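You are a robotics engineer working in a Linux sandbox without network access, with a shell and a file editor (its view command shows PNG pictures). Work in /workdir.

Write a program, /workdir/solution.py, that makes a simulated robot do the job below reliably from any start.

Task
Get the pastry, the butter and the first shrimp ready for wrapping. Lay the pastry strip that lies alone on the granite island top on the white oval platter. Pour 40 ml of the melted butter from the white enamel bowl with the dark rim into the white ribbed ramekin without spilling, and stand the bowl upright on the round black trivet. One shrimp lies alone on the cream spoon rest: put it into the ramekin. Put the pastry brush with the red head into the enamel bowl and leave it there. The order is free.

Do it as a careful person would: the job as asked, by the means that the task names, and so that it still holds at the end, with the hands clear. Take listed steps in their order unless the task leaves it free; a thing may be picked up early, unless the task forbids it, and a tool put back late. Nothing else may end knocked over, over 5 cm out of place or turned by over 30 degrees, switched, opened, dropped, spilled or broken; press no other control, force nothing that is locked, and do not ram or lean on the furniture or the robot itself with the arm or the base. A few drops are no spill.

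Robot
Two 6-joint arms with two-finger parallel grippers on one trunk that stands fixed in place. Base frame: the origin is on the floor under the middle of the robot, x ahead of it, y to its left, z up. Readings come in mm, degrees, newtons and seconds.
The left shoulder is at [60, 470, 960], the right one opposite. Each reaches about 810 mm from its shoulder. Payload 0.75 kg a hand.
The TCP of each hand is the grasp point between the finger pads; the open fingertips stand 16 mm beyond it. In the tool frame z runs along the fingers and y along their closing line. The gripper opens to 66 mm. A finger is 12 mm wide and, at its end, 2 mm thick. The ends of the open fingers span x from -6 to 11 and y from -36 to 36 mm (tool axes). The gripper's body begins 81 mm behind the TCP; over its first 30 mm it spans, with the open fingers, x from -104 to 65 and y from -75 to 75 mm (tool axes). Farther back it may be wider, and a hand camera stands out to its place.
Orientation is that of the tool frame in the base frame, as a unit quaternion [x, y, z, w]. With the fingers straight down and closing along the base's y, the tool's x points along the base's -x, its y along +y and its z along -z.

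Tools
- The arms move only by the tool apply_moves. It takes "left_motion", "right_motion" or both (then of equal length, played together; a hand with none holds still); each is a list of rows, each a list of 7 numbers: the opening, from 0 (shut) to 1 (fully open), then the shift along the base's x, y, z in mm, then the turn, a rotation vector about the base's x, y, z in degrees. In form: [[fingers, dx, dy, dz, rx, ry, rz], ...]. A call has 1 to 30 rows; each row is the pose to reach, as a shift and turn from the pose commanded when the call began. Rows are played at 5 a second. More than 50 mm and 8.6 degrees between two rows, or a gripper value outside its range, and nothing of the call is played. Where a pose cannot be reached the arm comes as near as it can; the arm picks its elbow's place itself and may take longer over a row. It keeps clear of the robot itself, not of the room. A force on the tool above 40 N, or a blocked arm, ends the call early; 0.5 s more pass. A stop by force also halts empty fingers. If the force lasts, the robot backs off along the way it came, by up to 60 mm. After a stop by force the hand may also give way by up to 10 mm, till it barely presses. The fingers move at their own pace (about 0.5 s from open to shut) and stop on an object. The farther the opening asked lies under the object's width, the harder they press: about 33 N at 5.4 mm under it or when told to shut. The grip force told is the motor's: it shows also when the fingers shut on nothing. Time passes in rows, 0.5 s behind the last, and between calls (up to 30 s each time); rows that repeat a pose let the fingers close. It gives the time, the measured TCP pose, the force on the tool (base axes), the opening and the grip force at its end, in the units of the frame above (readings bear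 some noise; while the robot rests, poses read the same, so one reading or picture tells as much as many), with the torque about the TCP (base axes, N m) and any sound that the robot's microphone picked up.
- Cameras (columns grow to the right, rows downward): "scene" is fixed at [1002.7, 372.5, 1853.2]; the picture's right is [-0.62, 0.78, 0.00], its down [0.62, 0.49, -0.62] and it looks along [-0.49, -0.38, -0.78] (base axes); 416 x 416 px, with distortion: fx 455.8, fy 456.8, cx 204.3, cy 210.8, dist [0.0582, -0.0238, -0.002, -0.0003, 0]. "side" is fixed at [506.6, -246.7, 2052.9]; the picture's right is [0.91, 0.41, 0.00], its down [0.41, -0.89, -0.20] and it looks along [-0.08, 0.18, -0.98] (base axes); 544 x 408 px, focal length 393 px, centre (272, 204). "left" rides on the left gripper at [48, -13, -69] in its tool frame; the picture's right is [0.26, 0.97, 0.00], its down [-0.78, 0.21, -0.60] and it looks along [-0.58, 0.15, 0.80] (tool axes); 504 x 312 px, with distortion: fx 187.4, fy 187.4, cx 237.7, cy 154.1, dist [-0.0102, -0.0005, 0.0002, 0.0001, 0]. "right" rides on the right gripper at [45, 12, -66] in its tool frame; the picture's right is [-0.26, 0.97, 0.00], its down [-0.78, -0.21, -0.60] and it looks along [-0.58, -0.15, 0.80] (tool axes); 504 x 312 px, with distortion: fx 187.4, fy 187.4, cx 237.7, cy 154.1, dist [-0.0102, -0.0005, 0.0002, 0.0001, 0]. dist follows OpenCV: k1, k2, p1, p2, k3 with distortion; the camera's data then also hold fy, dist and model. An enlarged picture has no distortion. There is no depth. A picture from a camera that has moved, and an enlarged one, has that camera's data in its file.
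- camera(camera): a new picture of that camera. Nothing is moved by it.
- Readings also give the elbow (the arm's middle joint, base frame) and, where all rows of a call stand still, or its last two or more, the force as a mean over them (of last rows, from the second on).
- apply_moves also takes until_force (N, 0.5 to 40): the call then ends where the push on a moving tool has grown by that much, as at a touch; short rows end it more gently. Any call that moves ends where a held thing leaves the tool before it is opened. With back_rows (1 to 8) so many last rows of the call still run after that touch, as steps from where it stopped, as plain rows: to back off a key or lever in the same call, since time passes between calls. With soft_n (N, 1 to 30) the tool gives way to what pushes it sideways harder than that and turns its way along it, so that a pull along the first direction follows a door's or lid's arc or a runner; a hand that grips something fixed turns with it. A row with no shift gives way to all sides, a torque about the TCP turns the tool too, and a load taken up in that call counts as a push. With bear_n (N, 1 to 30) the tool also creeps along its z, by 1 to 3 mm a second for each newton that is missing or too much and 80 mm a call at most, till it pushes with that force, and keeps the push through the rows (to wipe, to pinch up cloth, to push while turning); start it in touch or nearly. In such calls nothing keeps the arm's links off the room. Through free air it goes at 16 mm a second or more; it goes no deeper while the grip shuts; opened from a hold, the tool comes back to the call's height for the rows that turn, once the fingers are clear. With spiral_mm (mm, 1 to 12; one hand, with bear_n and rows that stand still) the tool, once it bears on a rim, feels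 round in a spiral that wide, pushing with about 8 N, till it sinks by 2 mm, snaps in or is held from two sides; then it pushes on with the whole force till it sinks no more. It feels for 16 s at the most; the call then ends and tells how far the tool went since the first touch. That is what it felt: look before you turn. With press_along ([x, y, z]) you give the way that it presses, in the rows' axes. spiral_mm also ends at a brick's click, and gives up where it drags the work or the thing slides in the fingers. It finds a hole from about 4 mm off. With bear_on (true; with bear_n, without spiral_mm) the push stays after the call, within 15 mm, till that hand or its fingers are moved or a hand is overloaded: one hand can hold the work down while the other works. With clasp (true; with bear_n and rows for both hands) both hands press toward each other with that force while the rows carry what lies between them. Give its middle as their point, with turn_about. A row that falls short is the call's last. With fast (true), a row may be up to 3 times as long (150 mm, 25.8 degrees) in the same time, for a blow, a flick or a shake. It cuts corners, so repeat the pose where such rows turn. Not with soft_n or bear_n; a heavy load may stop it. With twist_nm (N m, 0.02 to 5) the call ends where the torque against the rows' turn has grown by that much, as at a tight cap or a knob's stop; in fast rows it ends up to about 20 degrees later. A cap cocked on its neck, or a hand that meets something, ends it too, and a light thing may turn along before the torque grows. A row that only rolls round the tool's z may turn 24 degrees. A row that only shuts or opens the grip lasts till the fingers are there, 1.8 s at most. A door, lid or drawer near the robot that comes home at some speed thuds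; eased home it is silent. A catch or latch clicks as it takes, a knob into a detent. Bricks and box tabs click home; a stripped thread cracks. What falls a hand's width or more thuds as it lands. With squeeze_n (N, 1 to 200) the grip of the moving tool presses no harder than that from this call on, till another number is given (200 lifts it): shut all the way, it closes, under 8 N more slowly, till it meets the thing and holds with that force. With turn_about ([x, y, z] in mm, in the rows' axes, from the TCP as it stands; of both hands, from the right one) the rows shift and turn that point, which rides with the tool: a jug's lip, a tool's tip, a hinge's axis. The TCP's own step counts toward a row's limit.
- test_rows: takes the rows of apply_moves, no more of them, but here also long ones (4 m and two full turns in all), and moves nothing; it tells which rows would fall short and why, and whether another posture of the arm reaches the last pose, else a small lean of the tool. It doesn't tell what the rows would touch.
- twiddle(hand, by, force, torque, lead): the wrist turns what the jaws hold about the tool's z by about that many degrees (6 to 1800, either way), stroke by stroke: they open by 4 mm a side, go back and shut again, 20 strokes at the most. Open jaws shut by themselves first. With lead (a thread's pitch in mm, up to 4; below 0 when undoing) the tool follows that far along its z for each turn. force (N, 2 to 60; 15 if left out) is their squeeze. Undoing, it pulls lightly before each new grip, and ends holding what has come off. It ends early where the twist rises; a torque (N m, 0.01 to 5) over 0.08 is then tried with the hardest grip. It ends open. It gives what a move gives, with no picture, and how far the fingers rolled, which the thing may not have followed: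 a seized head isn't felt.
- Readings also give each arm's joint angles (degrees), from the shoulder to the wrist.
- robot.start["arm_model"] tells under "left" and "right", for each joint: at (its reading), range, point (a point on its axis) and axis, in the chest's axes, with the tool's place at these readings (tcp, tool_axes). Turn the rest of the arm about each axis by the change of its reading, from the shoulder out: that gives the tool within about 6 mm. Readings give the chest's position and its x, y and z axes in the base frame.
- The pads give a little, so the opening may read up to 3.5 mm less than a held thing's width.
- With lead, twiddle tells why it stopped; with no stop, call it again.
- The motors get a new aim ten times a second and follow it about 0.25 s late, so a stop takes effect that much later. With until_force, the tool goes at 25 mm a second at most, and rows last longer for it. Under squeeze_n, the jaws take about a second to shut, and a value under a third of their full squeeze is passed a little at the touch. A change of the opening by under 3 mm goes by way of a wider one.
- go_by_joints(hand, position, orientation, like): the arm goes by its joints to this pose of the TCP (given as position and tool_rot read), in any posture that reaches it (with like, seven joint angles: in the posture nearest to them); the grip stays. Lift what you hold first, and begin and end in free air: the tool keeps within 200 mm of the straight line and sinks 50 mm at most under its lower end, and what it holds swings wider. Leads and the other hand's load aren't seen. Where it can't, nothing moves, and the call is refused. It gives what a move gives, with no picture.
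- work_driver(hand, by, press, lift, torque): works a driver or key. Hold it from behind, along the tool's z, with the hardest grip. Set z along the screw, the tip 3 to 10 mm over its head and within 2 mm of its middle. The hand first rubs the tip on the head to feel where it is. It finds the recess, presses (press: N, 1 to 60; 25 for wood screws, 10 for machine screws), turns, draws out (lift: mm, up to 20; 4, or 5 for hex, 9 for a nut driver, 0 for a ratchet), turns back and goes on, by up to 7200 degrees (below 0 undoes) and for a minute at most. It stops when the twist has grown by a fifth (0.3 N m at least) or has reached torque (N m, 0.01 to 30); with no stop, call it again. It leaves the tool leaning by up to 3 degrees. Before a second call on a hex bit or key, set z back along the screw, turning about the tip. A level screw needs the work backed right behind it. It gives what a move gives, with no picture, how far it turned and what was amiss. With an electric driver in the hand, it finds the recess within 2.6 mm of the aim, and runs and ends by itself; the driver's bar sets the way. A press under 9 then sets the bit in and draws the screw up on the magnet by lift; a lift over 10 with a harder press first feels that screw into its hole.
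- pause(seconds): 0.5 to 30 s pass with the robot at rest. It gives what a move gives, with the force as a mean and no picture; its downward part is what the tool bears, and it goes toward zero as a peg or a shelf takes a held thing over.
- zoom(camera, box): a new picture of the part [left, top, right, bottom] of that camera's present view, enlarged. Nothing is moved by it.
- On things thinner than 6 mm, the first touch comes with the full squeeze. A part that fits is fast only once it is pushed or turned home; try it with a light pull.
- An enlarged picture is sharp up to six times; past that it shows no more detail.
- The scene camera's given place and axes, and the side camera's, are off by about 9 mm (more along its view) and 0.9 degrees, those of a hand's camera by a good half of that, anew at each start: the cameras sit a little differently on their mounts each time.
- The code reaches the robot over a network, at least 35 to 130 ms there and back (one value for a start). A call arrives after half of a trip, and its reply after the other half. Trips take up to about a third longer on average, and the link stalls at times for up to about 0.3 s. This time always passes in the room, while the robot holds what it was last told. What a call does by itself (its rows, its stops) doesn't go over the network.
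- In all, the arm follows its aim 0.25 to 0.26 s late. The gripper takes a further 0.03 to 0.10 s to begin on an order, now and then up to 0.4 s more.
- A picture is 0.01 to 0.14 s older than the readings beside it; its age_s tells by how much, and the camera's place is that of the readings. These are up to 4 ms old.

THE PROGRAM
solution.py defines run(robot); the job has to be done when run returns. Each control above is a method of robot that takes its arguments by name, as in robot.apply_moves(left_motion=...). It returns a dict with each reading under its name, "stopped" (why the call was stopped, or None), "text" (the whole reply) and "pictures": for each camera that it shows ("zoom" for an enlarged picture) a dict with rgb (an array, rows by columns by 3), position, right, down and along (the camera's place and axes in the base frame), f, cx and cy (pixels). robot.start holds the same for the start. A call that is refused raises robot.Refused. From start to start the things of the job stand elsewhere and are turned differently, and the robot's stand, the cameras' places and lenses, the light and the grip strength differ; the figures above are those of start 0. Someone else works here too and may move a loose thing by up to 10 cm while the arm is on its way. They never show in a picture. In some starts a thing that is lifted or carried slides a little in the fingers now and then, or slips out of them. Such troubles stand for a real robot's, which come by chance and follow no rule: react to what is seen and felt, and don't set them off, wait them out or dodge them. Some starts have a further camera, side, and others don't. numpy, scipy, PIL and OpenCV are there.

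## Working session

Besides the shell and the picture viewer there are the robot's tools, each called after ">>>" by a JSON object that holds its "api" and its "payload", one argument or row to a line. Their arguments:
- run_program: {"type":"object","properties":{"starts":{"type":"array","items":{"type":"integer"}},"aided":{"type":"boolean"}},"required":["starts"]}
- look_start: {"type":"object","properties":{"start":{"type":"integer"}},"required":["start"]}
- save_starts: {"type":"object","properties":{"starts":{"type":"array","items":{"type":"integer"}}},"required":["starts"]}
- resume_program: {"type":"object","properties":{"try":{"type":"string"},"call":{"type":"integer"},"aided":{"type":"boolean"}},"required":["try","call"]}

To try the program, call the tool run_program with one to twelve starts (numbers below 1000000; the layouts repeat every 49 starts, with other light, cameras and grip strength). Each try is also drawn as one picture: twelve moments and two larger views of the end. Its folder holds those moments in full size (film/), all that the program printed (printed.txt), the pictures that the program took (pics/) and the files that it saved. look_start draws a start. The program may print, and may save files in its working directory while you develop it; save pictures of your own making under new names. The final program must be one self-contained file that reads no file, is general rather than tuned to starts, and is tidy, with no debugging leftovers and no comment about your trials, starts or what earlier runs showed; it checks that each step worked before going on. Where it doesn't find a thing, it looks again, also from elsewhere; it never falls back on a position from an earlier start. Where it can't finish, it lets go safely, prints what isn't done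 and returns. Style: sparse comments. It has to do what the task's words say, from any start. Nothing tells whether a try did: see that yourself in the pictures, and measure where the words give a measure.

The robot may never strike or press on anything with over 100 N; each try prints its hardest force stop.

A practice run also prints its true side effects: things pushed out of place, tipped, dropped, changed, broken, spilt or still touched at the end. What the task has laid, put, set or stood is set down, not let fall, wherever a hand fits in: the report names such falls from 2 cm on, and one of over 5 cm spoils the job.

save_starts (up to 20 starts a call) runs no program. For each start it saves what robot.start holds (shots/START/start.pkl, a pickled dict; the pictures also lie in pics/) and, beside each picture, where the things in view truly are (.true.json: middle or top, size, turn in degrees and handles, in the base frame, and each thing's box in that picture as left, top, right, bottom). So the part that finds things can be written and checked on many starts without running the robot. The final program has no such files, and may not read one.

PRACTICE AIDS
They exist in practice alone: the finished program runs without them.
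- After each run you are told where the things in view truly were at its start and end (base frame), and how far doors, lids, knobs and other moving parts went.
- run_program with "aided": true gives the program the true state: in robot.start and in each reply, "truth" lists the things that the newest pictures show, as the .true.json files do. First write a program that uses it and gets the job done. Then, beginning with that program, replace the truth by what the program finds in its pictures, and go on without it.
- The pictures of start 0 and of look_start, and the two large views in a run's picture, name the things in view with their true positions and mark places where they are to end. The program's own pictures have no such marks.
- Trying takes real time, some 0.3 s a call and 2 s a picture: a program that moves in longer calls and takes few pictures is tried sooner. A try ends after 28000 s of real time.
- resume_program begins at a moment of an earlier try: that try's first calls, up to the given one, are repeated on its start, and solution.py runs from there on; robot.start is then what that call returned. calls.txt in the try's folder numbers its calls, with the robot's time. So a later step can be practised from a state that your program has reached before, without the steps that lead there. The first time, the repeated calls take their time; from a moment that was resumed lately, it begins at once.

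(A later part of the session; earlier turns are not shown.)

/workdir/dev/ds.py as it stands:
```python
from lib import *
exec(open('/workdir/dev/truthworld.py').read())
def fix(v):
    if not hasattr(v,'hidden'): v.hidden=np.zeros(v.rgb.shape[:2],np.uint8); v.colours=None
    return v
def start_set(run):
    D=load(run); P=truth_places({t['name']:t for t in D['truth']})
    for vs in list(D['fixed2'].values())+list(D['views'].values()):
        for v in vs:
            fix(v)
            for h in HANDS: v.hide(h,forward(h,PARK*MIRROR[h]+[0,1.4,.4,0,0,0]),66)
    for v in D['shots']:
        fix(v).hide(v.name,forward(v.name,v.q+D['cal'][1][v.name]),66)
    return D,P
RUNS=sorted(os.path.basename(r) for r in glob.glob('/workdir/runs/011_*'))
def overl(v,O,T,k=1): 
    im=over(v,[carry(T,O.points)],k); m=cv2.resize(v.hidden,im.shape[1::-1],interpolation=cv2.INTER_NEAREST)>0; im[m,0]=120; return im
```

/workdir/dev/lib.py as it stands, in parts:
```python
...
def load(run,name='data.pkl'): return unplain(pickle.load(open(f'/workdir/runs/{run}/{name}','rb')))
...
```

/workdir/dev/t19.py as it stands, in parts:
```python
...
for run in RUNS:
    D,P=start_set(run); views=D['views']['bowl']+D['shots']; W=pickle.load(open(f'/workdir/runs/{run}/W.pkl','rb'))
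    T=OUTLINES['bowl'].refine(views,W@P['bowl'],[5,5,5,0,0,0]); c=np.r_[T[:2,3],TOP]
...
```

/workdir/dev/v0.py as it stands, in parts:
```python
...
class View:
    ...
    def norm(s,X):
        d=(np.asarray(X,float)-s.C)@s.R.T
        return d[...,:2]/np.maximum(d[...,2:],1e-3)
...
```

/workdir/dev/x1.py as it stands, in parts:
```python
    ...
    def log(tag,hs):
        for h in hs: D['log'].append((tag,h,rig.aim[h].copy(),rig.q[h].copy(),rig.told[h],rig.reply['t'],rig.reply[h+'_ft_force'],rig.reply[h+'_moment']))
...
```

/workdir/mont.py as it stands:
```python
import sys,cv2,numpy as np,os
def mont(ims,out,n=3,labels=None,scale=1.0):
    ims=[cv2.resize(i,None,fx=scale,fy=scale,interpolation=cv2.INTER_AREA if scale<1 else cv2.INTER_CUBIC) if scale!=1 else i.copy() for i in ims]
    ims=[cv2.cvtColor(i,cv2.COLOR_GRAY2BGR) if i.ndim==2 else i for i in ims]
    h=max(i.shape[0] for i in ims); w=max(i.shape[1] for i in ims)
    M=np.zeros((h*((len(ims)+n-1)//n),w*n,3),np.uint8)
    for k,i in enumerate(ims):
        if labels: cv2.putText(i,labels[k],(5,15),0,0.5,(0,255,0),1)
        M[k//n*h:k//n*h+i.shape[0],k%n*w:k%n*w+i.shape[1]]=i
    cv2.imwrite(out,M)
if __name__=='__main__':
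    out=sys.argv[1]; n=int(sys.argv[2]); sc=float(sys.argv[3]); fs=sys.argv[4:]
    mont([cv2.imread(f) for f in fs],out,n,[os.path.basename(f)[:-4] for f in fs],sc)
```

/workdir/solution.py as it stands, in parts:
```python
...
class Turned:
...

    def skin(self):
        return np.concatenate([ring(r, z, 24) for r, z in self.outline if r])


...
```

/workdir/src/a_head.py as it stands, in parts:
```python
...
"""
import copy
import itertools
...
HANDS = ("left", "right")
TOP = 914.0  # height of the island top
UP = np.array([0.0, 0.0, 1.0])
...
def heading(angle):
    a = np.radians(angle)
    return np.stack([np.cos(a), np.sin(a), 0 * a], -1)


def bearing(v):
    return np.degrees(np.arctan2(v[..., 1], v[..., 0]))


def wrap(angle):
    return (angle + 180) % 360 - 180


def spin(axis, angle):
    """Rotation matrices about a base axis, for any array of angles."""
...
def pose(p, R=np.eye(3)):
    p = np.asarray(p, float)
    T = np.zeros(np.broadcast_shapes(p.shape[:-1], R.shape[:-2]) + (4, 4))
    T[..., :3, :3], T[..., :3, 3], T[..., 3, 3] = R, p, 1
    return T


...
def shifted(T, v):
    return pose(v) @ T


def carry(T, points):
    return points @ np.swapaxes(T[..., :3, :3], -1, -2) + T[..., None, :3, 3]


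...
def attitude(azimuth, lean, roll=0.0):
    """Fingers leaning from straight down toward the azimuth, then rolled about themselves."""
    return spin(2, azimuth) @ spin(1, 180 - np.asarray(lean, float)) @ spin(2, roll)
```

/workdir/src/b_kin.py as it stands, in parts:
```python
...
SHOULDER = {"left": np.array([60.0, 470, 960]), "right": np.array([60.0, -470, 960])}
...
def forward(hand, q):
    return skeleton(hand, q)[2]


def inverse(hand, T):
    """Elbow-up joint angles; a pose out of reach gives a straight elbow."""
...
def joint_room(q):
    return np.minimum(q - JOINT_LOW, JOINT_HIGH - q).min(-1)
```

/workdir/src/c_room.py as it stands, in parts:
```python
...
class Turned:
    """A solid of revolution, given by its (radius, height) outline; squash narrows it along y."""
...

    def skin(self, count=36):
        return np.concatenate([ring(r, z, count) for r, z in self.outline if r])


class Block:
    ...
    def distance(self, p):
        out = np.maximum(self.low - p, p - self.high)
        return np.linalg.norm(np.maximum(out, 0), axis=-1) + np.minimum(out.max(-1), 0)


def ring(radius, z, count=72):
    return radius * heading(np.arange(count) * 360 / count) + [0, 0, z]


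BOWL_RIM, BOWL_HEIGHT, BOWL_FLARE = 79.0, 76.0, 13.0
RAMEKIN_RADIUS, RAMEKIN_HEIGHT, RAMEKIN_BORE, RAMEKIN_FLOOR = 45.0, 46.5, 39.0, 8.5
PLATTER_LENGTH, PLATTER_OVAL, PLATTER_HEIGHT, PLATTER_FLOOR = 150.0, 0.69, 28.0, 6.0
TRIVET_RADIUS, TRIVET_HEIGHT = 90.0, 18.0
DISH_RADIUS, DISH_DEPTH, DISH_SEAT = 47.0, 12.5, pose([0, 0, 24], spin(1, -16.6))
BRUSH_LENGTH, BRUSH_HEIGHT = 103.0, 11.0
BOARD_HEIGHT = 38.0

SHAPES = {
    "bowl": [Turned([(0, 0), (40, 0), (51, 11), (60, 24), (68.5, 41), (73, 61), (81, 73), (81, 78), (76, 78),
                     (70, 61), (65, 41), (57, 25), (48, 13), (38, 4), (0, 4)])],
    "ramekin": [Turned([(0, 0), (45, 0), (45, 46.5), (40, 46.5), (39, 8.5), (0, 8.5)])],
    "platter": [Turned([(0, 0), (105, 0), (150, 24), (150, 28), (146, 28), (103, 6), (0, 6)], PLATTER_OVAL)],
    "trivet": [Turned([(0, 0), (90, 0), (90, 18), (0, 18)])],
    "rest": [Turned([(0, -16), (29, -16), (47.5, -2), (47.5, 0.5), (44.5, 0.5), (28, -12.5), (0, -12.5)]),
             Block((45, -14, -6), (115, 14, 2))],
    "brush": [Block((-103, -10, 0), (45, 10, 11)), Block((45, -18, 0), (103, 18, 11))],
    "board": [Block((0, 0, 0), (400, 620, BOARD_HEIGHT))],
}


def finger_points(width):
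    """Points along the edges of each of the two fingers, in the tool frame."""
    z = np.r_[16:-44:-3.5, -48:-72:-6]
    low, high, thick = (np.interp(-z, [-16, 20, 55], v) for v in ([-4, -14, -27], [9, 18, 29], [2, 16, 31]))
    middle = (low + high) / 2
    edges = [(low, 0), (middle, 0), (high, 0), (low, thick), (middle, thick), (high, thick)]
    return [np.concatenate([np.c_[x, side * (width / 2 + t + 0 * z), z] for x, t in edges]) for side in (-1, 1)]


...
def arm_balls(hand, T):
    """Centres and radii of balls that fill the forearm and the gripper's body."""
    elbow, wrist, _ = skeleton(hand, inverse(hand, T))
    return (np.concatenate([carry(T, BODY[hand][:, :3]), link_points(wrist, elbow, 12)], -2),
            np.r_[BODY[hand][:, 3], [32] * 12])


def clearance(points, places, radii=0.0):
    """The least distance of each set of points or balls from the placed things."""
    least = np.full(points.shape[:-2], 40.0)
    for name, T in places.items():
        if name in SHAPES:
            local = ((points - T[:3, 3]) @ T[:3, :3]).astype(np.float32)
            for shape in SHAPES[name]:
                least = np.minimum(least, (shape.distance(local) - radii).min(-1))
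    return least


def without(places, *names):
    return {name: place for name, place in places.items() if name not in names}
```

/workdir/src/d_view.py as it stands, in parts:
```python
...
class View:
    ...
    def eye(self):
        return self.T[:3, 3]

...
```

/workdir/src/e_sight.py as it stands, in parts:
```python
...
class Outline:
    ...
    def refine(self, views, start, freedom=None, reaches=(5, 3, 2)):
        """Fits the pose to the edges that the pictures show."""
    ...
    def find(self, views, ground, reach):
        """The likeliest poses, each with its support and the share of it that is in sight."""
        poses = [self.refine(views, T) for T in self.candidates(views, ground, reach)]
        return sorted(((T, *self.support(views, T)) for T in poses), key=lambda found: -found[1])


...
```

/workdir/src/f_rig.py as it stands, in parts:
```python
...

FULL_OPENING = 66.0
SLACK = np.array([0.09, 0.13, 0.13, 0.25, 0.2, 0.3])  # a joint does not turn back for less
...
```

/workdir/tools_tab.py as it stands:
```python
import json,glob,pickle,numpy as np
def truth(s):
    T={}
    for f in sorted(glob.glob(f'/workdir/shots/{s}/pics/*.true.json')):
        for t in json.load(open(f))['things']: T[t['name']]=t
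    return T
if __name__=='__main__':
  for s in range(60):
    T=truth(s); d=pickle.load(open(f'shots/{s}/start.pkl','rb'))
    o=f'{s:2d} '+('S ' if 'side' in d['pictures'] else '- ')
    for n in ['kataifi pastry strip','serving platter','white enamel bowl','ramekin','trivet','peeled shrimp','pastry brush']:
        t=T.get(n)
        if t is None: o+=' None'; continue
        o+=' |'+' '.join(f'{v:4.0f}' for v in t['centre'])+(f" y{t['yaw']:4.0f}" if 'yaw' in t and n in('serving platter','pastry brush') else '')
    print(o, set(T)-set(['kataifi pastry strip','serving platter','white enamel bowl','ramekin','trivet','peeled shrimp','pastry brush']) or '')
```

View /tmp/a.png

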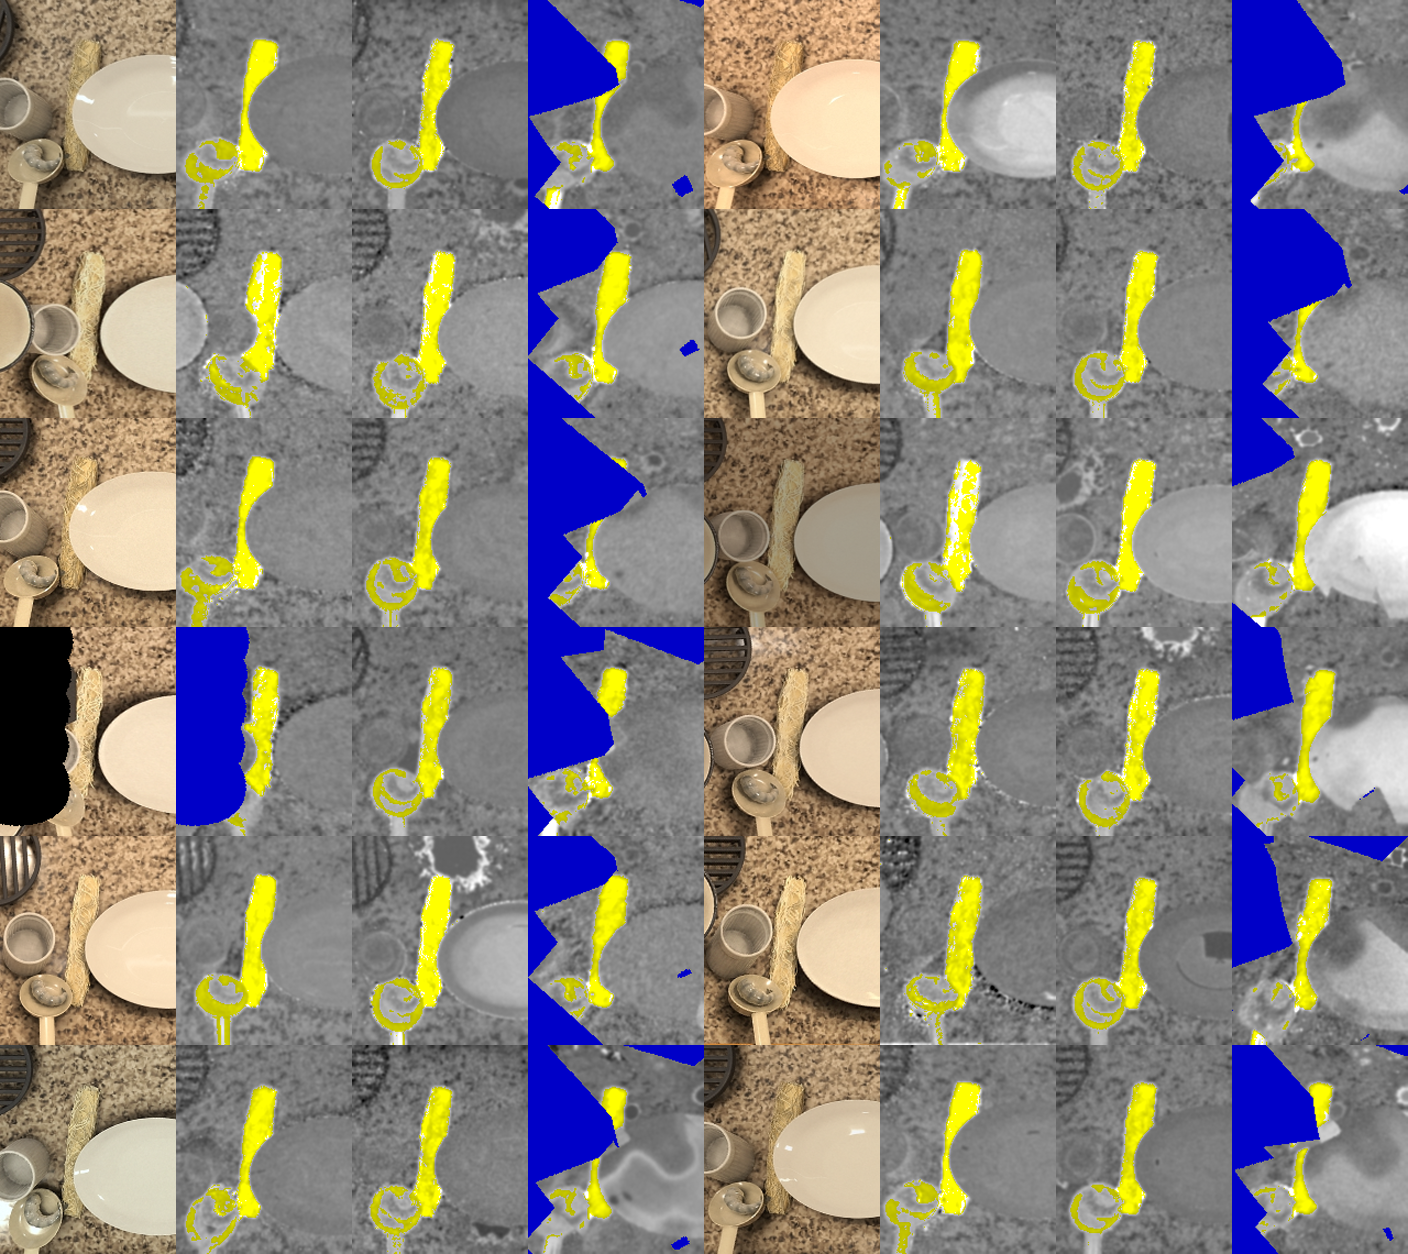

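```bash
cd /workdir && python3 - <<'E'
import re
s=open('src/c_room.py').read()
s=s.replace('''    def skin(self, count=36):
        return np.concatenate([ring(r, z, count) for r, z in self.outline if r])
''','''    def skin(self):
        return np.concatenate([ring(r, z, 24) for r, z in self.outline if r]) * [1, self.squash, 1]
''')
s=s.replace('''        return np.linalg.norm(np.maximum(out, 0), axis=-1) + np.minimum(out.max(-1), 0)

''','''        return np.linalg.norm(np.maximum(out, 0), axis=-1) + np.minimum(out.max(-1), 0)

    def skin(self):
        return np.array(list(itertools.product(*zip(self.low, self.high))), float)


class Solid:
    """A thing's parts; seat is their frame within the thing's frame."""

    def __init__(self, *parts, seat=np.eye(4)):
        self.parts, self.seat = parts, seat
        self.skins = [carry(seat, part.skin()) for part in parts]
        self.skin = np.concatenate(self.skins)

    def distance(self, points, T):
        T = (T @ self.seat).astype(np.float32)
        local = (points.astype(np.float32) - T[:3, 3]) @ T[:3, :3]
        return np.min([part.distance(local) for part in self.parts], 0)

''')
a=s.index('SHAPES = {'); b=s.index('def finger_points')
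s=s[:a]+'''SHAPES = {
    "bowl": Solid(Turned([(0, 0), (40, 0), (51, 11), (60, 24), (68.5, 41), (73, 61), (81, 73), (81, 78), (76, 78),
                          (70, 61), (65, 41), (57, 25), (48, 13), (38, 4), (0, 4)])),
    "ramekin": Solid(Turned([(0, 0), (45, 0), (45, 46.5), (40, 46.5), (39, 8.5), (0, 8.5)])),
    "platter": Solid(Turned([(0, 0), (105, 0), (150, 24), (150, 28), (146, 28), (103, 6), (0, 6)], PLATTER_OVAL)),
    "trivet": Solid(Turned([(0, 0), (90, 0), (90, 18), (0, 18)])),
    "rest": Solid(Turned([(0, -16), (29, -16), (47.5, -2), (47.5, 0.5), (44.5, 0.5), (28, -12.5), (0, -12.5)]),
                  Block((45, -14, -6), (115, 14, 2)), seat=DISH_SEAT),
    "shrimp": Solid(Block((-29, -22, -7), (8, -3, 7)), Block((2, -8, -7), (21, 33, 7))),
    "brush": Solid(Block((-103, -10, 0), (45, 10, 11)), Block((45, -18, 0), (103, 18, 11))),
    "board": Solid(Block((0, 0, 0), (400, 620, BOARD_HEIGHT))),
}


'''+s[b:]
a=s.index('def clearance'); b=s.index('def without')
s=s[:a]+'''def clearance(points, places, radii=0.0):
    """The least distance of each set of points or balls from the placed things."""
    least = np.full(points.shape[:-2], 60.0)
    for name, T in places.items():
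        least = np.minimum(least, (SHAPES[name].distance(points, T) - radii).min(-1))
    return least


'''+s[b:]
open('src/c_room.py','w').write(s)
s=open('src/b_kin.py').read()
s+='''

def raised(hand, q, height):
    """The joint angles after the shoulder alone has lifted the hand by about that much."""
    reach = np.linalg.norm((forward(hand, q)[..., :3, 3] - SHOULDER[hand])[..., :2], axis=-1)
    return q - np.degrees(height / reach)[..., None] * [0, 1, 0, 0, 0, 0]


def above(hand, T, height):
    return forward(hand, raised(hand, inverse(hand, T), height))
'''
open('src/b_kin.py','w').write(s)
E
cat > dev/truthworld.py <<'E'
def truth_places(TR):
    P={}
    c=lambda n: np.array(TR[n]['centre'],float)
    for k,n in [('bowl','white enamel bowl'),('ramekin','ramekin'),('trivet','trivet'),('platter','serving platter'),('brush','pastry brush')]:
        if n in TR: P[k]=pose([*c(n)[:2],TOP],spin(2,TR[n]['yaw'] if k in('platter','brush') else 0))
    s=c('peeled shrimp')
    P['rest']=pose([s[0]+4.8,s[1]-1.2,TOP])
    P['board']=pose([s[0]+101,s[1]-400,TOP])
    P['shrimp']=P['rest']@DISH_SEAT@pose([-6,1.2,-3.5])
    return P
E
cat > dev/t22.py <<'E'
from ds import *
for run in RUNS:
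    D,P=start_set(run); W=pickle.load(open(f'/workdir/runs/{run}/W.pkl','rb')); views=D['views']['shrimp']+D['shots']
    R=OUTLINES['rest'].refine(views,W@P['rest']); G=R@DISH_SEAT@pose([0,0,-3.5])
    T,s,c=OUTLINES['shrimp'].find(views,G,(20,20))[0]; L=np.linalg.inv(G)@T; M=np.linalg.inv(W@P['rest'])@R
    print(run[-3:],M[:3,3],bearing(M[:3,0]).round(1),L[:3,3],bearing(L[:3,0]).round(1),round(s,2))
E
cd dev && python3 t22.py
```

```text
Traceback (most recent call last):
  File "/workdir/dev/t22.py", line 1, in <module>
    from ds import *
  File "/workdir/dev/ds.py", line 1, in <module>
    from lib import *
  File "/workdir/dev/lib.py", line 4, in <module>
    for _f in sorted(glob.glob('/workdir/src/[a-y]_*.py')): exec(compile(open(_f).read(),_f,'exec'))
                                                            ~~~~^^^^^^^^^^^^^^^^^^^^^^^^^^^^^^^^^^^^
  File "/workdir/src/g_plan.py", line 21, in <module>
    BOWL_SKIN = SHAPES["bowl"][0].skin()
                ~~~~~~~~~~~~~~^^^
TypeError: 'Solid' object is not subscriptable
```

```bash
cd /workdir && cat > src/g_plan.py <<'E'


# ---------------------------------------------------------------- planning

Plan = collections.namedtuple("Plan", "score hand pose index", defaults=(None, None, None))
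NO_PLAN = Plan(-np.inf)
SHRIMP_OPENING = 30.0


def combinations(*values):
    return [a.ravel() for a in np.meshgrid(*values, indexing="ij")]


def ease(hand, T):
    """How far poses are from the joints' limits and from a stretched elbow."""
    q = inverse(hand, T)
    return np.minimum(3 * joint_room(q), q[..., 2] - 25)


def spare(hand, T, width, places):
    """By how much the arm keeps farther from things than it needs to."""
    centres, radii = arm_balls(hand, T)
    least = np.minimum((centres[..., 2] - radii).min(-1) - TOP, clearance(centres, places, radii)) - 6
    fingers = carry(T[least > -3], np.concatenate(finger_points(width)))
    least[least > -3] = np.min([least[least > -3], clearance(fingers, without(places, "rest")) - 4,
                                clearance(fingers, only(places, "rest")) - 2.5], 0)
    return least


def choose(hand, T, merit, width, places, heights=(14, 45), rival=NO_PLAN):
    """The best of the tool poses that can be reached from above, if it beats the rival."""
    slack = ease(hand, T)
    merit = np.where(slack > 4, merit + 2 * np.log(np.clip(slack, 4, 30) / 30), -np.inf)
    order = np.argsort(-merit)
    for index in np.array_split(order, len(order) // 400 + 1):
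        index = index[merit[index] > rival.score]
        room = np.full(len(index), 4.0)
        for height in (0, *heights):
            room = np.minimum(room, spare(hand, above(hand, T[index], height), width, places))
            index, room = index[room > -2], room[room > -2]
        if len(index):
            score = merit[index] + np.interp(room, [-2, 0, 4], [-8, -2.5, 0])
            if score.max() > rival.score:
                rival = Plan(score.max(), hand, T[index[score.argmax()]], index[score.argmax()])
    return rival


def pinches(skews, banks, leans=np.arange(-76.0, 77, 4)):
    """Tool poses with the fingertips' middle at the origin that close across x, and how askew they are."""
    skew, bank, lean, flip = combinations(skews, banks, leans, [0.0, 180])
    T = pose(np.zeros(3), spin(2, skew) @ spin(0, bank) @ attitude(0, lean, flip)) @ pose([-2.5, 0, -16])
    return T, (skew / 18) ** 2 + (bank / 18) ** 2


def plan_shrimp_grasp(places, rival=NO_PLAN):
    grips, askew = pinches(np.arange(-32, 33, 8.0), np.arange(-32, 33, 8.0))
    along = bearing(np.gradient(SHRIMP, axis=0))
    for i in sorted(range(2, 11), key=lambda i: abs(i - 5.5)):
        for hand, depth in itertools.product(HANDS, (5.0, 3.0)):
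            T = places["shrimp"] @ pose(SHRIMP[i] - depth * UP, spin(2, along[i])) @ grips
            merit = -0.7 * askew - 0.6 * (5 - depth) - 0.08 * (i - 5.5) ** 2
            rival = choose(hand, T, merit, SHRIMP_OPENING, without(places, "shrimp"), rival=rival)
    return rival
E
cat >> src/c_room.py <<'E'


def only(places, *names):
    return {name: place for name, place in places.items() if name in names}
E
sed -i 's/^import copy/import collections\nimport copy/' src/a_head.py
cat > dev/p4.py <<'E'
from lib import *
from tools_tab import truth
exec(open('truthworld.py').read())
def desc(p,P):
    if p.pose is None: return 'none'
    T=p.pose; z=T[:3,2]; L=np.linalg.inv(P['shrimp'])@T; tip=carry(L,np.array([[2.5,0,16.]]))[0]; i=np.linalg.norm((SHRIMP-tip)[:,:2],axis=1).argmin()
    return f"{p.score:5.1f} {p.hand[0]} i{i} d{-tip[2]:.0f} sk{wrap(2*(bearing(L[:3,1])-90-bearing(np.gradient(SHRIMP,axis=0))[i]))/2:3.0f} bk{np.degrees(np.arcsin(L[2,1])):3.0f} L{np.degrees(np.arccos(-z[2])):3.0f} az{bearing(z):4.0f} x{T[2,0]:4.1f} e{ease(p.hand,T):3.0f} sp{spare(p.hand,T[None],30,without(P,'shrimp'))[0]:4.1f}"
if __name__=='__main__':
  seen=set()
  for s in range(49):
    P=truth_places(truth(s)); rm=P['ramekin'][:3,3]
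    if tuple(rm) in seen: continue
    seen.add(tuple(rm)); t=time.time()
    P['bowl']=shifted(P['trivet'],[0,0,18])
    print(s,rm[:2],desc(plan_shrimp_grasp(P),P),'| nobowl',desc(plan_shrimp_grasp(without(P,'bowl')),P),'| noram',desc(plan_shrimp_grasp(without(P,'bowl','ramekin')),P),round(time.time()-t),flush=True)
E
cd dev && python3 t22.py && python3 p4.py
```

```text
Traceback (most recent call last):
  File "/workdir/dev/t22.py", line 3, in <module>
    D,P=start_set(run); W=pickle.load(open(f'/workdir/runs/{run}/W.pkl','rb')); views=D['views']['shrimp']+D['shots']
        ~~~~~~~~~^^^^^
  File "/workdir/dev/ds.py", line 11, in start_set
    for h in HANDS: v.hide(h,forward(h,PARK*MIRROR[h]+[0,1.4,.4,0,0,0]),66)
                                       ^^^^
NameError: name 'PARK' is not defined
```

```bash
cd /workdir && sed -i 's/^FULL_OPENING = 66.0/FULL_OPENING = 66.0\nPARK = np.array([-20.0, -15, 90, 0, 100, 0])/' src/f_rig.py && cd dev && python3 t22.py && python3 p4.py
```

```text
100 [-0.01 -0.08  0.  ] 0.1 [-4.98  4.2   0.  ] 5.7 0.85
102 [-0.27 -0.22  0.  ] -2.4 [-6.09  2.19  0.  ] 4.1 0.84
104 [-0.01  0.    0.  ] -0.5 [-5.74  5.07  0.  ] 8.6 0.87
109 [ 0.12 -0.11  0.  ] -3.4 [-5.63  3.27 -0.  ] 8.3 0.86
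112 [ 0.07 -0.03  0.  ] -0.2 [-4.76  4.67  0.  ] 6.7 0.87
118 [0.07 0.04 0.  ] 2.0 [-5.95  3.66  0.  ] 2.1 0.9
122 [ 0.3  -0.12  0.  ] -1.8 [-5.23  4.3   0.  ] 9.7 0.82
129 [0.18 0.   0.  ] -0.2 [-5.77  4.    0.  ] 5.9 0.86
131 [-0.03 -0.21  0.  ] -1.5 [-4.89  3.07  0.  ] 7.2 0.93
138 [-0.15  0.21  0.  ] -0.1 [-5.14  3.89  0.  ] 6.1 0.8
140 [-0.03 -0.2   0.  ] -0.0 [-5.02  3.77  0.  ] 6.5 0.84
145 [-0.01  0.04  0.  ] 1.9 [-4.35  3.85  0.  ] 3.6 0.82
0 [600.   0.] none | nobowl none | noram none 4
1 [500.   0.]  -6.4 l i8 d3 sk 24 bk -0 L 36 az -50 x 0.5 e 19 sp-0.0 | nobowl  -6.4 l i8 d3 sk 24 bk -0 L 36 az -50 x 0.5 e 19 sp-0.0 | noram  -5.3 r i5 d3 sk  0 bk  0 L 46 az  26 x 0.7 e 14 sp-6.5 11
2 [500. -50.]  -8.5 l i8 d3 sk 24 bk  0 L 47 az -57 x-0.7 e 17 sp-0.7 | nobowl  -8.5 l i8 d3 sk 24 bk  0 L 47 az -57 x-0.7 e 17 sp-0.7 | noram  -3.7 r i5 d3 sk  0 bk -0 L 42 az  25 x-0.7 e 26 sp-6.5 10
3 [550. -50.] none | nobowl none | noram  -5.3 r i5 d3 sk  0 bk -0 L 54 az  29 x-0.8 e 27 sp-8.5 7
4 [ 500. -100.]  -4.9 r i5 d3 sk-16 bk -0 L 32 az  11 x-0.5 e 18 sp 0.6 | nobowl  -4.9 r i5 d3 sk-16 bk -0 L 32 az  11 x-0.5 e 18 sp 0.6 | noram  -2.9 r i5 d3 sk  0 bk -0 L 35 az  21 x-0.5 e 28 sp-6.5 9
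5 [550.   0.] -10.1 l i8 d3 sk 32 bk -0 L 49 az -51 x-0.7 e 16 sp-0.9 | nobowl -10.1 l i8 d3 sk 32 bk -0 L 49 az -51 x-0.7 e 16 sp-0.9 | noram  -8.4 r i5 d3 sk  0 bk -0 L 58 az  30 x-0.8 e 12 sp-13.5 7
6 [600. -50.] none | nobowl none | noram  -9.6 r i5 d3 sk  0 bk -0 L 58 az  30 x-0.8 e  6 sp-13.5 5
11 [ 550. -100.] none | nobowl none | noram  -3.7 r i5 d3 sk  0 bk -0 L 46 az  26 x-0.7 e 30 sp-3.3 7
24 [450. -50.]  -4.4 r i5 d5 sk -8 bk  0 L 28 az  13 x 0.4 e 13 sp-0.0 | nobowl  -4.4 r i5 d5 sk -8 bk  0 L 28 az  13 x 0.4 e 13 sp-0.0 | noram  -2.8 r i5 d3 sk  0 bk -0 L 35 az  21 x-0.5 e 29 sp-6.5 11
```

```bash
cd /workdir && python3 - <<'E'
s=open('src/g_plan.py').read()
a=s.index('def choose('); b=s.index('def pinches')
s=s[:a]+'''def rate(hand, T, width, places, heights=(0, 14, 45)):
    """Scores of at most 0 for tool poses that are reached from above; minus infinity for those that can't be."""
    slack = ease(hand, T)
    index, room = np.flatnonzero(slack > 4), np.full(len(T), 4.0)
    for height in heights:
        room[index] = np.minimum(room[index], spare(hand, above(hand, T[index], height), width, places))
        index = index[room[index] > -2]
    score = np.full(len(T), -np.inf)
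    score[index] = 2 * np.log(np.minimum(slack[index], 30) / 30) + np.interp(room[index], [-2, 0, 4], [-8, -2.5, 0])
    return score


'''+s[b:]
a=s.index('def plan_shrimp_grasp')
s=s[:a]+'''def shrimp_grasps(hand, places):
    """The best pinches across the shrimp's body, with their merits."""
    grips, askew = pinches(np.arange(-32, 33, 8.0), np.arange(-32, 33, 8.0))
    i, depth = combinations(range(1, 13), [5.0, 3.0])
    spots = pose(SHRIMP[i] - depth[:, None] * UP, spin(2, bearing(np.gradient(SHRIMP, axis=0))[i]))
    T = (places["shrimp"] @ spots[:, None] @ grips).reshape(-1, 4, 4)
    merit = -(0.7 * askew + (0.6 * (5 - depth) + 0.07 * (i - 5.5) ** 2)[:, None]).ravel()
    score = merit + rate(hand, T, SHRIMP_OPENING, without(places, "shrimp", "ramekin", "bowl"))
    best = np.argsort(-score)[:min(600, np.isfinite(score).sum())]
    return T[best], merit[best]
'''
open('src/g_plan.py','w').write(s)
s=open('dev/truthworld.py').read()
s=s.replace("pose([-6,1.2,-3.5])","pose([-5.3,3.8,-3.5],spin(2,6))")
open('dev/truthworld.py','w').write(s)
E
cat > dev/p4.py <<'E'
from lib import *
from tools_tab import truth
exec(open('truthworld.py').read())
def desc(p,P):
    if p.pose is None or p.score<-99: return 'none'
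    T=p.pose; z=T[:3,2]; L=np.linalg.inv(P['shrimp'])@T; tip=carry(L,np.array([[2.5,0,16.]]))[0]; i=np.linalg.norm((SHRIMP-tip)[:,:2],axis=1).argmin()
    return f"{p.score:5.1f} {p.hand[0]} i{i} d{-tip[2]:.0f} sk{wrap(2*(bearing(L[:3,1])-90-bearing(np.gradient(SHRIMP,axis=0))[i]))/2:3.0f} bk{np.degrees(np.arcsin(L[2,1])):3.0f} L{np.degrees(np.arccos(-z[2])):3.0f} az{bearing(z):4.0f} x{T[2,0]:4.1f} e{ease(p.hand,T):3.0f} sp{spare(p.hand,T[None],30,without(P,'shrimp'))[0]:4.1f}"
def best(G,P):
    out=[NO_PLAN]
    for h,(T,m) in G.items():
        if len(T): sc=m+rate(h,T,30,without(P,'shrimp')); out.append(Plan(sc.max(),h,T[sc.argmax()]))
    return max(out,key=lambda p:p.score)
if __name__=='__main__':
  seen=set()
  for s in range(49):
    P=truth_places(truth(s)); rm=P['ramekin'][:3,3]
    if tuple(rm) in seen: continue
    seen.add(tuple(rm)); t=time.time()
    P['bowl']=shifted(P['trivet'],[0,0,18])
    G={h:shrimp_grasps(h,P) for h in HANDS}
    print(s,rm[:2],'as is',desc(best(G,P),P),round(time.time()-t),flush=True)
    for h in HANDS: Q=without(P,'bowl','ramekin'); print('     noram',desc(best({h:G[h]},Q),Q))
    res=[]
    for a in range(90,271,20):
        Q=dict(P,ramekin=shifted(P['ramekin'],42*heading(a)))
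        c=clearance(carry(Q['ramekin'],SHAPES['ramekin'].skin),without(P,'ramekin'))
        if c>2: res.append((best(G,Q),a,Q))
    p,a,Q=max(res,key=lambda r:r[0].score); print('     shift',desc(p,Q),a)
E
cd dev && python3 p4.py
```

```text
0 [600.   0.] as is none 1
     noram none
     noram none
     shift none 90
1 [500.   0.] as is  -6.3 l i7 d3 sk 24 bk -0 L 37 az -60 x 0.5 e 17 sp 0.0 5
     noram  -6.3 l i7 d3 sk 24 bk -0 L 37 az -60 x 0.5 e 17 sp 0.0
     noram  -5.3 r i4 d3 sk  8 bk  0 L 46 az  25 x 0.7 e 16 sp 0.0
     shift  -6.3 l i7 d3 sk 24 bk -0 L 37 az -60 x 0.5 e 17 sp 0.0 90
2 [500. -50.] as is  -8.5 l i7 d3 sk 32 bk -0 L 47 az -58 x 0.7 e 18 sp-0.5 5
     noram  -8.5 l i7 d3 sk 32 bk -0 L 47 az -58 x 0.7 e 18 sp-0.5
     noram  -3.7 r i4 d3 sk  0 bk  0 L 43 az  19 x 0.7 e 28 sp 0.5
     shift  -3.8 r i5 d3 sk  0 bk -0 L 42 az  29 x-0.6 e 24 sp 0.5 270
3 [550. -50.] as is none 2
     noram none
     noram  -5.5 r i5 d3 sk  0 bk -0 L 53 az  33 x-0.8 e 25 sp-0.5
     shift  -7.6 r i3 d3 sk  8 bk -0 L 47 az  21 x-0.7 e 15 sp-0.7 210
4 [ 500. -100.] as is  -4.6 r i5 d3 sk-16 bk -0 L 32 az  14 x-0.5 e 17 sp 1.3 6
     noram none
     noram  -3.0 r i4 d3 sk  0 bk -0 L 36 az  16 x-0.6 e 29 sp 1.5
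     shift  -3.0 r i5 d3 sk  0 bk -0 L 34 az  25 x-0.5 e 27 sp 1.5 150
5 [550.   0.] as is -10.6 l i7 d3 sk 32 bk -0 L 47 az -58 x 0.7 e  6 sp-0.5 2
     noram -10.4 l i4 d3 sk-32 bk -0 L 57 az  -3 x-0.8 e  7 sp-0.5
     noram  -8.4 r i4 d3 sk  8 bk -0 L 58 az  28 x-0.8 e 13 sp-1.0
     shift -10.6 l i7 d3 sk 32 bk -0 L 47 az -58 x 0.7 e  6 sp-0.5 130
6 [600. -50.] as is none 1
     noram none
     noram  -9.2 r i4 d3 sk  8 bk -0 L 58 az  28 x-0.8 e  9 sp-1.0
     shift none 90
11 [ 550. -100.] as is -12.7 r i6 d3 sk-32 bk  8 L 39 az  29 x-0.6 e  9 sp-1.5 3
     noram none
     noram  -3.9 r i4 d3 sk  0 bk  0 L 47 az  20 x 0.7 e 33 sp 0.0
     shift  -4.2 r i5 d3 sk  0 bk -0 L 42 az  29 x-0.6 e 20 sp 0.5 270
24 [450. -50.] as is  -4.6 r i5 d3 sk-16 bk -0 L 32 az  14 x-0.5 e 17 sp 1.3 8
     noram  -5.7 l i7 d3 sk 24 bk -0 L 37 az -60 x 0.5 e 23 sp 0.0
     noram  -2.9 r i4 d3 sk  0 bk  0 L 36 az  16 x 0.6 e 31 sp 1.5
     shift  -2.9 r i5 d3 sk  0 bk -0 L 34 az  25 x-0.5 e 28 sp 1.5 150
```

```bash
cd /workdir && python3 - <<'E'
s=open('src/g_plan.py').read()
s=s.replace('''clearance(fingers, only(places, "rest")) - 2.5], 0)''','''3 * clearance(fingers, only(places, "rest")) - 3], 0)''')
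s=s.replace("[5.0, 3.0])","[4.0, 2.0, 0.0])").replace("0.6 * (5 - depth)","0.15 * (4 - depth) ** 2")
s=s.replace('''without(places, "shrimp", "ramekin", "bowl"))''','''without(places, "shrimp", "ramekin"))''').replace("min(600,","min(300,")
s=s.replace("leans=np.arange(-76.0, 77, 4)","leans=np.arange(-75.0, 76, 3)")
open('src/g_plan.py','w').write(s)
E
cat > dev/p5.py <<'E'
from p4 import *
seen={}
for s in range(49):
    P=truth_places(truth(s)); rm=P['ramekin'][:3,3]; t=time.time()
    P['bowl']=shifted(P['trivet'],[0,0,18])
    G={h:shrimp_grasps(h,P) for h in HANDS}
    res=[(best(G,P),0,0,P)]
    for r,a in zip(*combinations([25,40,60,80,100,125],np.arange(0,360,15))):
        way=pose(rm+np.linspace(0.3,1,4)[:,None]*r*heading(a))
        if clearance(carry(way,SHAPES['ramekin'].skin),without(P,'ramekin')).min()>5:
            Q=dict(P,ramekin=way[-1]); res.append((best(G,Q),r,a,Q))
    p,r,a,Q=max(res,key=lambda r:r[0].score-r[1]/100-0.7*(r[1]>0)-0.7*(r[1]>41)); print(s,rm[:2],(P['trivet'][:2,3]-rm[:2]),f'{res[0][0].score:5.1f}',desc(p,Q),r,a,len(res),round(time.time()-t),flush=True)
E
cd dev && timeout 570 python3 p5.py
```

```text
0 [600.   0.] [-175.  -72.] -14.7 -10.5 l i3 d0 sk-32 bk -8 L 61 az -15 x-0.9 e  6 sp 0.8 80 255 60 2
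1 [500.   0.] [-170.  -29.]  -2.4  -2.4 l i7 d2 sk 24 bk -0 L 44 az -64 x 0.6 e 25 sp 6.0 0 0 51 20
2 [500. -50.] [-158. -105.]  -3.9  -1.2 r i7 d2 sk -8 bk -0 L 45 az  49 x-0.7 e 26 sp 4.5 40 135 60 23
3 [550. -50.] [-169.  -58.]  -8.6  -0.8 r i5 d2 sk  0 bk -0 L 55 az  34 x-0.8 e 28 sp 4.5 100 120 53 8
4 [ 500. -100.] [-165. -156.]  -8.0  -0.1 r i5 d4 sk  0 bk -0 L 35 az  25 x-0.5 e 28 sp 4.5 25 225 74 23
5 [550.   0.] [-170.   -6.]  -4.6  -4.6 l i8 d-0 sk 16 bk  8 L 49 az -51 x-0.6 e 17 sp 4.5 0 0 49 11
6 [600. -50.] [-175.  -72.]  -inf  -3.8 r i4 d2 sk 16 bk -0 L 58 az  35 x-0.8 e 10 sp 3.5 100 120 60 2
7 [550. -50.] [-175.  -72.]  -8.6  -0.8 r i5 d2 sk  0 bk -0 L 55 az  34 x-0.8 e 28 sp 4.5 100 120 60 10
8 [550. -50.] [-175.  -72.]  -8.6  -0.8 r i5 d2 sk  0 bk -0 L 55 az  34 x-0.8 e 28 sp 4.5 100 120 60 9
9 [500.   0.] [-172. -110.]  -2.4  -2.4 l i7 d2 sk 24 bk -0 L 44 az -64 x 0.6 e 25 sp 6.0 0 0 68 23
10 [550. -50.] [-165. -108.]  -8.6  -0.8 r i5 d2 sk  0 bk -0 L 55 az  34 x-0.8 e 28 sp 4.5 100 120 63 9
11 [ 550. -100.] [-159. -113.]  -inf  -0.8 r i6 d2 sk  8 bk -0 L 53 az  55 x-0.8 e 30 sp 4.5 60 105 63 11
12 [550. -50.] [-167.  -41.]  -8.6  -0.8 r i5 d2 sk  0 bk -0 L 55 az  34 x-0.8 e 28 sp 4.5 100 120 49 8
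13 [500. -50.] [-144. -112.]  -3.9  -1.2 r i7 d2 sk -8 bk -0 L 45 az  49 x-0.7 e 26 sp 4.5 40 135 59 23
14 [ 550. -100.] [-175.  -72.]  -inf  -0.8 r i6 d2 sk  8 bk -0 L 53 az  55 x-0.8 e 30 sp 4.5 60 105 60 12
15 [550. -50.] [-166. -124.]  -8.6  -0.9 r i5 d2 sk -8 bk -0 L 56 az  28 x-0.8 e 28 sp 4.5 80 180 68 10
16 [ 550. -100.] [-167.  -54.]  -inf  -0.8 r i6 d2 sk  8 bk -0 L 53 az  55 x-0.8 e 30 sp 4.5 60 105 52 11
17 [550.   0.] [-167.  -84.]  -4.6  -4.6 l i8 d-0 sk 16 bk  8 L 49 az -51 x-0.6 e 17 sp 4.5 0 0 59 12
18 [500. -50.] [-166. -101.]  -3.9  -1.2 r i7 d2 sk -8 bk -0 L 45 az  49 x-0.7 e 26 sp 4.5 40 135 62 23
19 [500.   0.] [-175.  -72.]  -2.4  -2.4 l i7 d2 sk 24 bk -0 L 44 az -64 x 0.6 e 25 sp 6.0 0 0 60 21
20 [600.   0.] [-171. -102.] -14.7 -10.5 l i3 d0 sk-32 bk -8 L 61 az -15 x-0.9 e  6 sp 0.8 80 255 66 2
21 [550.   0.] [-168.  -53.]  -4.6  -4.6 l i8 d-0 sk 16 bk  8 L 49 az -51 x-0.6 e 17 sp 4.5 0 0 52 9
22 [550. -50.] [-169. -129.]  -8.6  -0.8 r i5 d2 sk  0 bk -0 L 55 az  34 x-0.8 e 28 sp 4.5 80 195 70 8
23 [550.   0.] [-164.  -44.]  -4.6  -4.6 l i8 d-0 sk 16 bk  8 L 49 az -51 x-0.6 e 17 sp 4.5 0 0 49 9
24 [450. -50.] [-155. -109.]  -2.0  -0.0 r i5 d4 sk  0 bk -0 L 35 az  25 x-0.5 e 30 sp 4.5 25 225 60 32
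25 [600. -50.] [-160. -227.]  -inf  -3.5 r i4 d2 sk 16 bk -0 L 58 az  35 x-0.8 e 10 sp 4.3 100 120 82 3
26 [500.   0.] [-161. -134.]  -2.4  -2.4 l i7 d2 sk 24 bk -0 L 44 az -64 x 0.6 e 25 sp 6.0 0 0 68 20
27 [500.   0.] [-175.  -72.]  -2.4  -2.4 l i7 d2 sk 24 bk -0 L 44 az -64 x 0.6 e 25 sp 6.0 0 0 60 19
28 [550. -50.] [-171.  -97.]  -8.6  -0.8 r i5 d2 sk  0 bk -0 L 55 az  34 x-0.8 e 28 sp 4.5 100 120 63 8
29 [500. -50.] [-175.  -72.]  -3.9  -1.2 r i7 d2 sk -8 bk -0 L 45 az  49 x-0.7 e 26 sp 4.5 40 135 60 19
30 [ 500. -100.] [-166.  -43.]  -4.8  -0.1 r i5 d4 sk  0 bk -0 L 35 az  25 x-0.5 e 28 sp 4.5 25 225 49 16
31 [550.   0.] [-171.  -65.]  -4.6  -4.6 l i8 d-0 sk 16 bk  8 L 49 az -51 x-0.6 e 17 sp 4.5 0 0 59 10
32 [500. -50.] [-164.  -64.]  -3.9  -1.2 r i7 d2 sk -8 bk -0 L 45 az  49 x-0.7 e 26 sp 4.5 40 135 53 18
33 [600. -50.] [-166.  -64.]  -inf  -4.1 r i4 d2 sk 16 bk -0 L 58 az  35 x-0.8 e 10 sp 3.1 100 120 54 2
34 [550. -50.] [-172. -181.]  -8.6  -0.8 r i5 d2 sk  0 bk -0 L 55 az  34 x-0.8 e 28 sp 4.5 80 195 79 9
35 [600. -50.] [-175.  -72.]  -inf  -3.8 r i4 d2 sk 16 bk -0 L 58 az  35 x-0.8 e 10 sp 3.5 100 120 60 2
36 [500. -50.] [-175.  -72.]  -3.9  -1.2 r i7 d2 sk -8 bk -0 L 45 az  49 x-0.7 e 26 sp 4.5 40 135 60 19
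37 [ 550. -100.] [-168. -131.]  -inf  -0.8 r i6 d2 sk  8 bk -0 L 53 az  55 x-0.8 e 30 sp 4.5 60 105 70 10
38 [550. -50.] [-166. -107.]  -8.6  -0.8 r i5 d2 sk  0 bk -0 L 55 az  34 x-0.8 e 28 sp 4.5 100 120 64 8
39 [500. -50.] [-168.  -56.]  -3.9  -1.2 r i7 d2 sk -8 bk -0 L 45 az  49 x-0.7 e 26 sp 4.5 40 135 52 17
40 [500.   0.] [-175.  -72.]  -2.4  -2.4 l i7 d2 sk 24 bk -0 L 44 az -64 x 0.6 e 25 sp 6.0 0 0 60 18
41 [550. -50.] [-175.  -72.]  -8.6  -0.8 r i5 d2 sk  0 bk -0 L 55 az  34 x-0.8 e 28 sp 4.5 100 120 60 8
42 [500. -50.] [-175.  -72.]  -3.9  -1.2 r i7 d2 sk -8 bk -0 L 45 az  49 x-0.7 e 26 sp 4.5 40 135 60 20
43 [550. -50.] [-175.  -72.]  -8.6  -0.8 r i5 d2 sk  0 bk -0 L 55 az  34 x-0.8 e 28 sp 4.5 100 120 60 8
```

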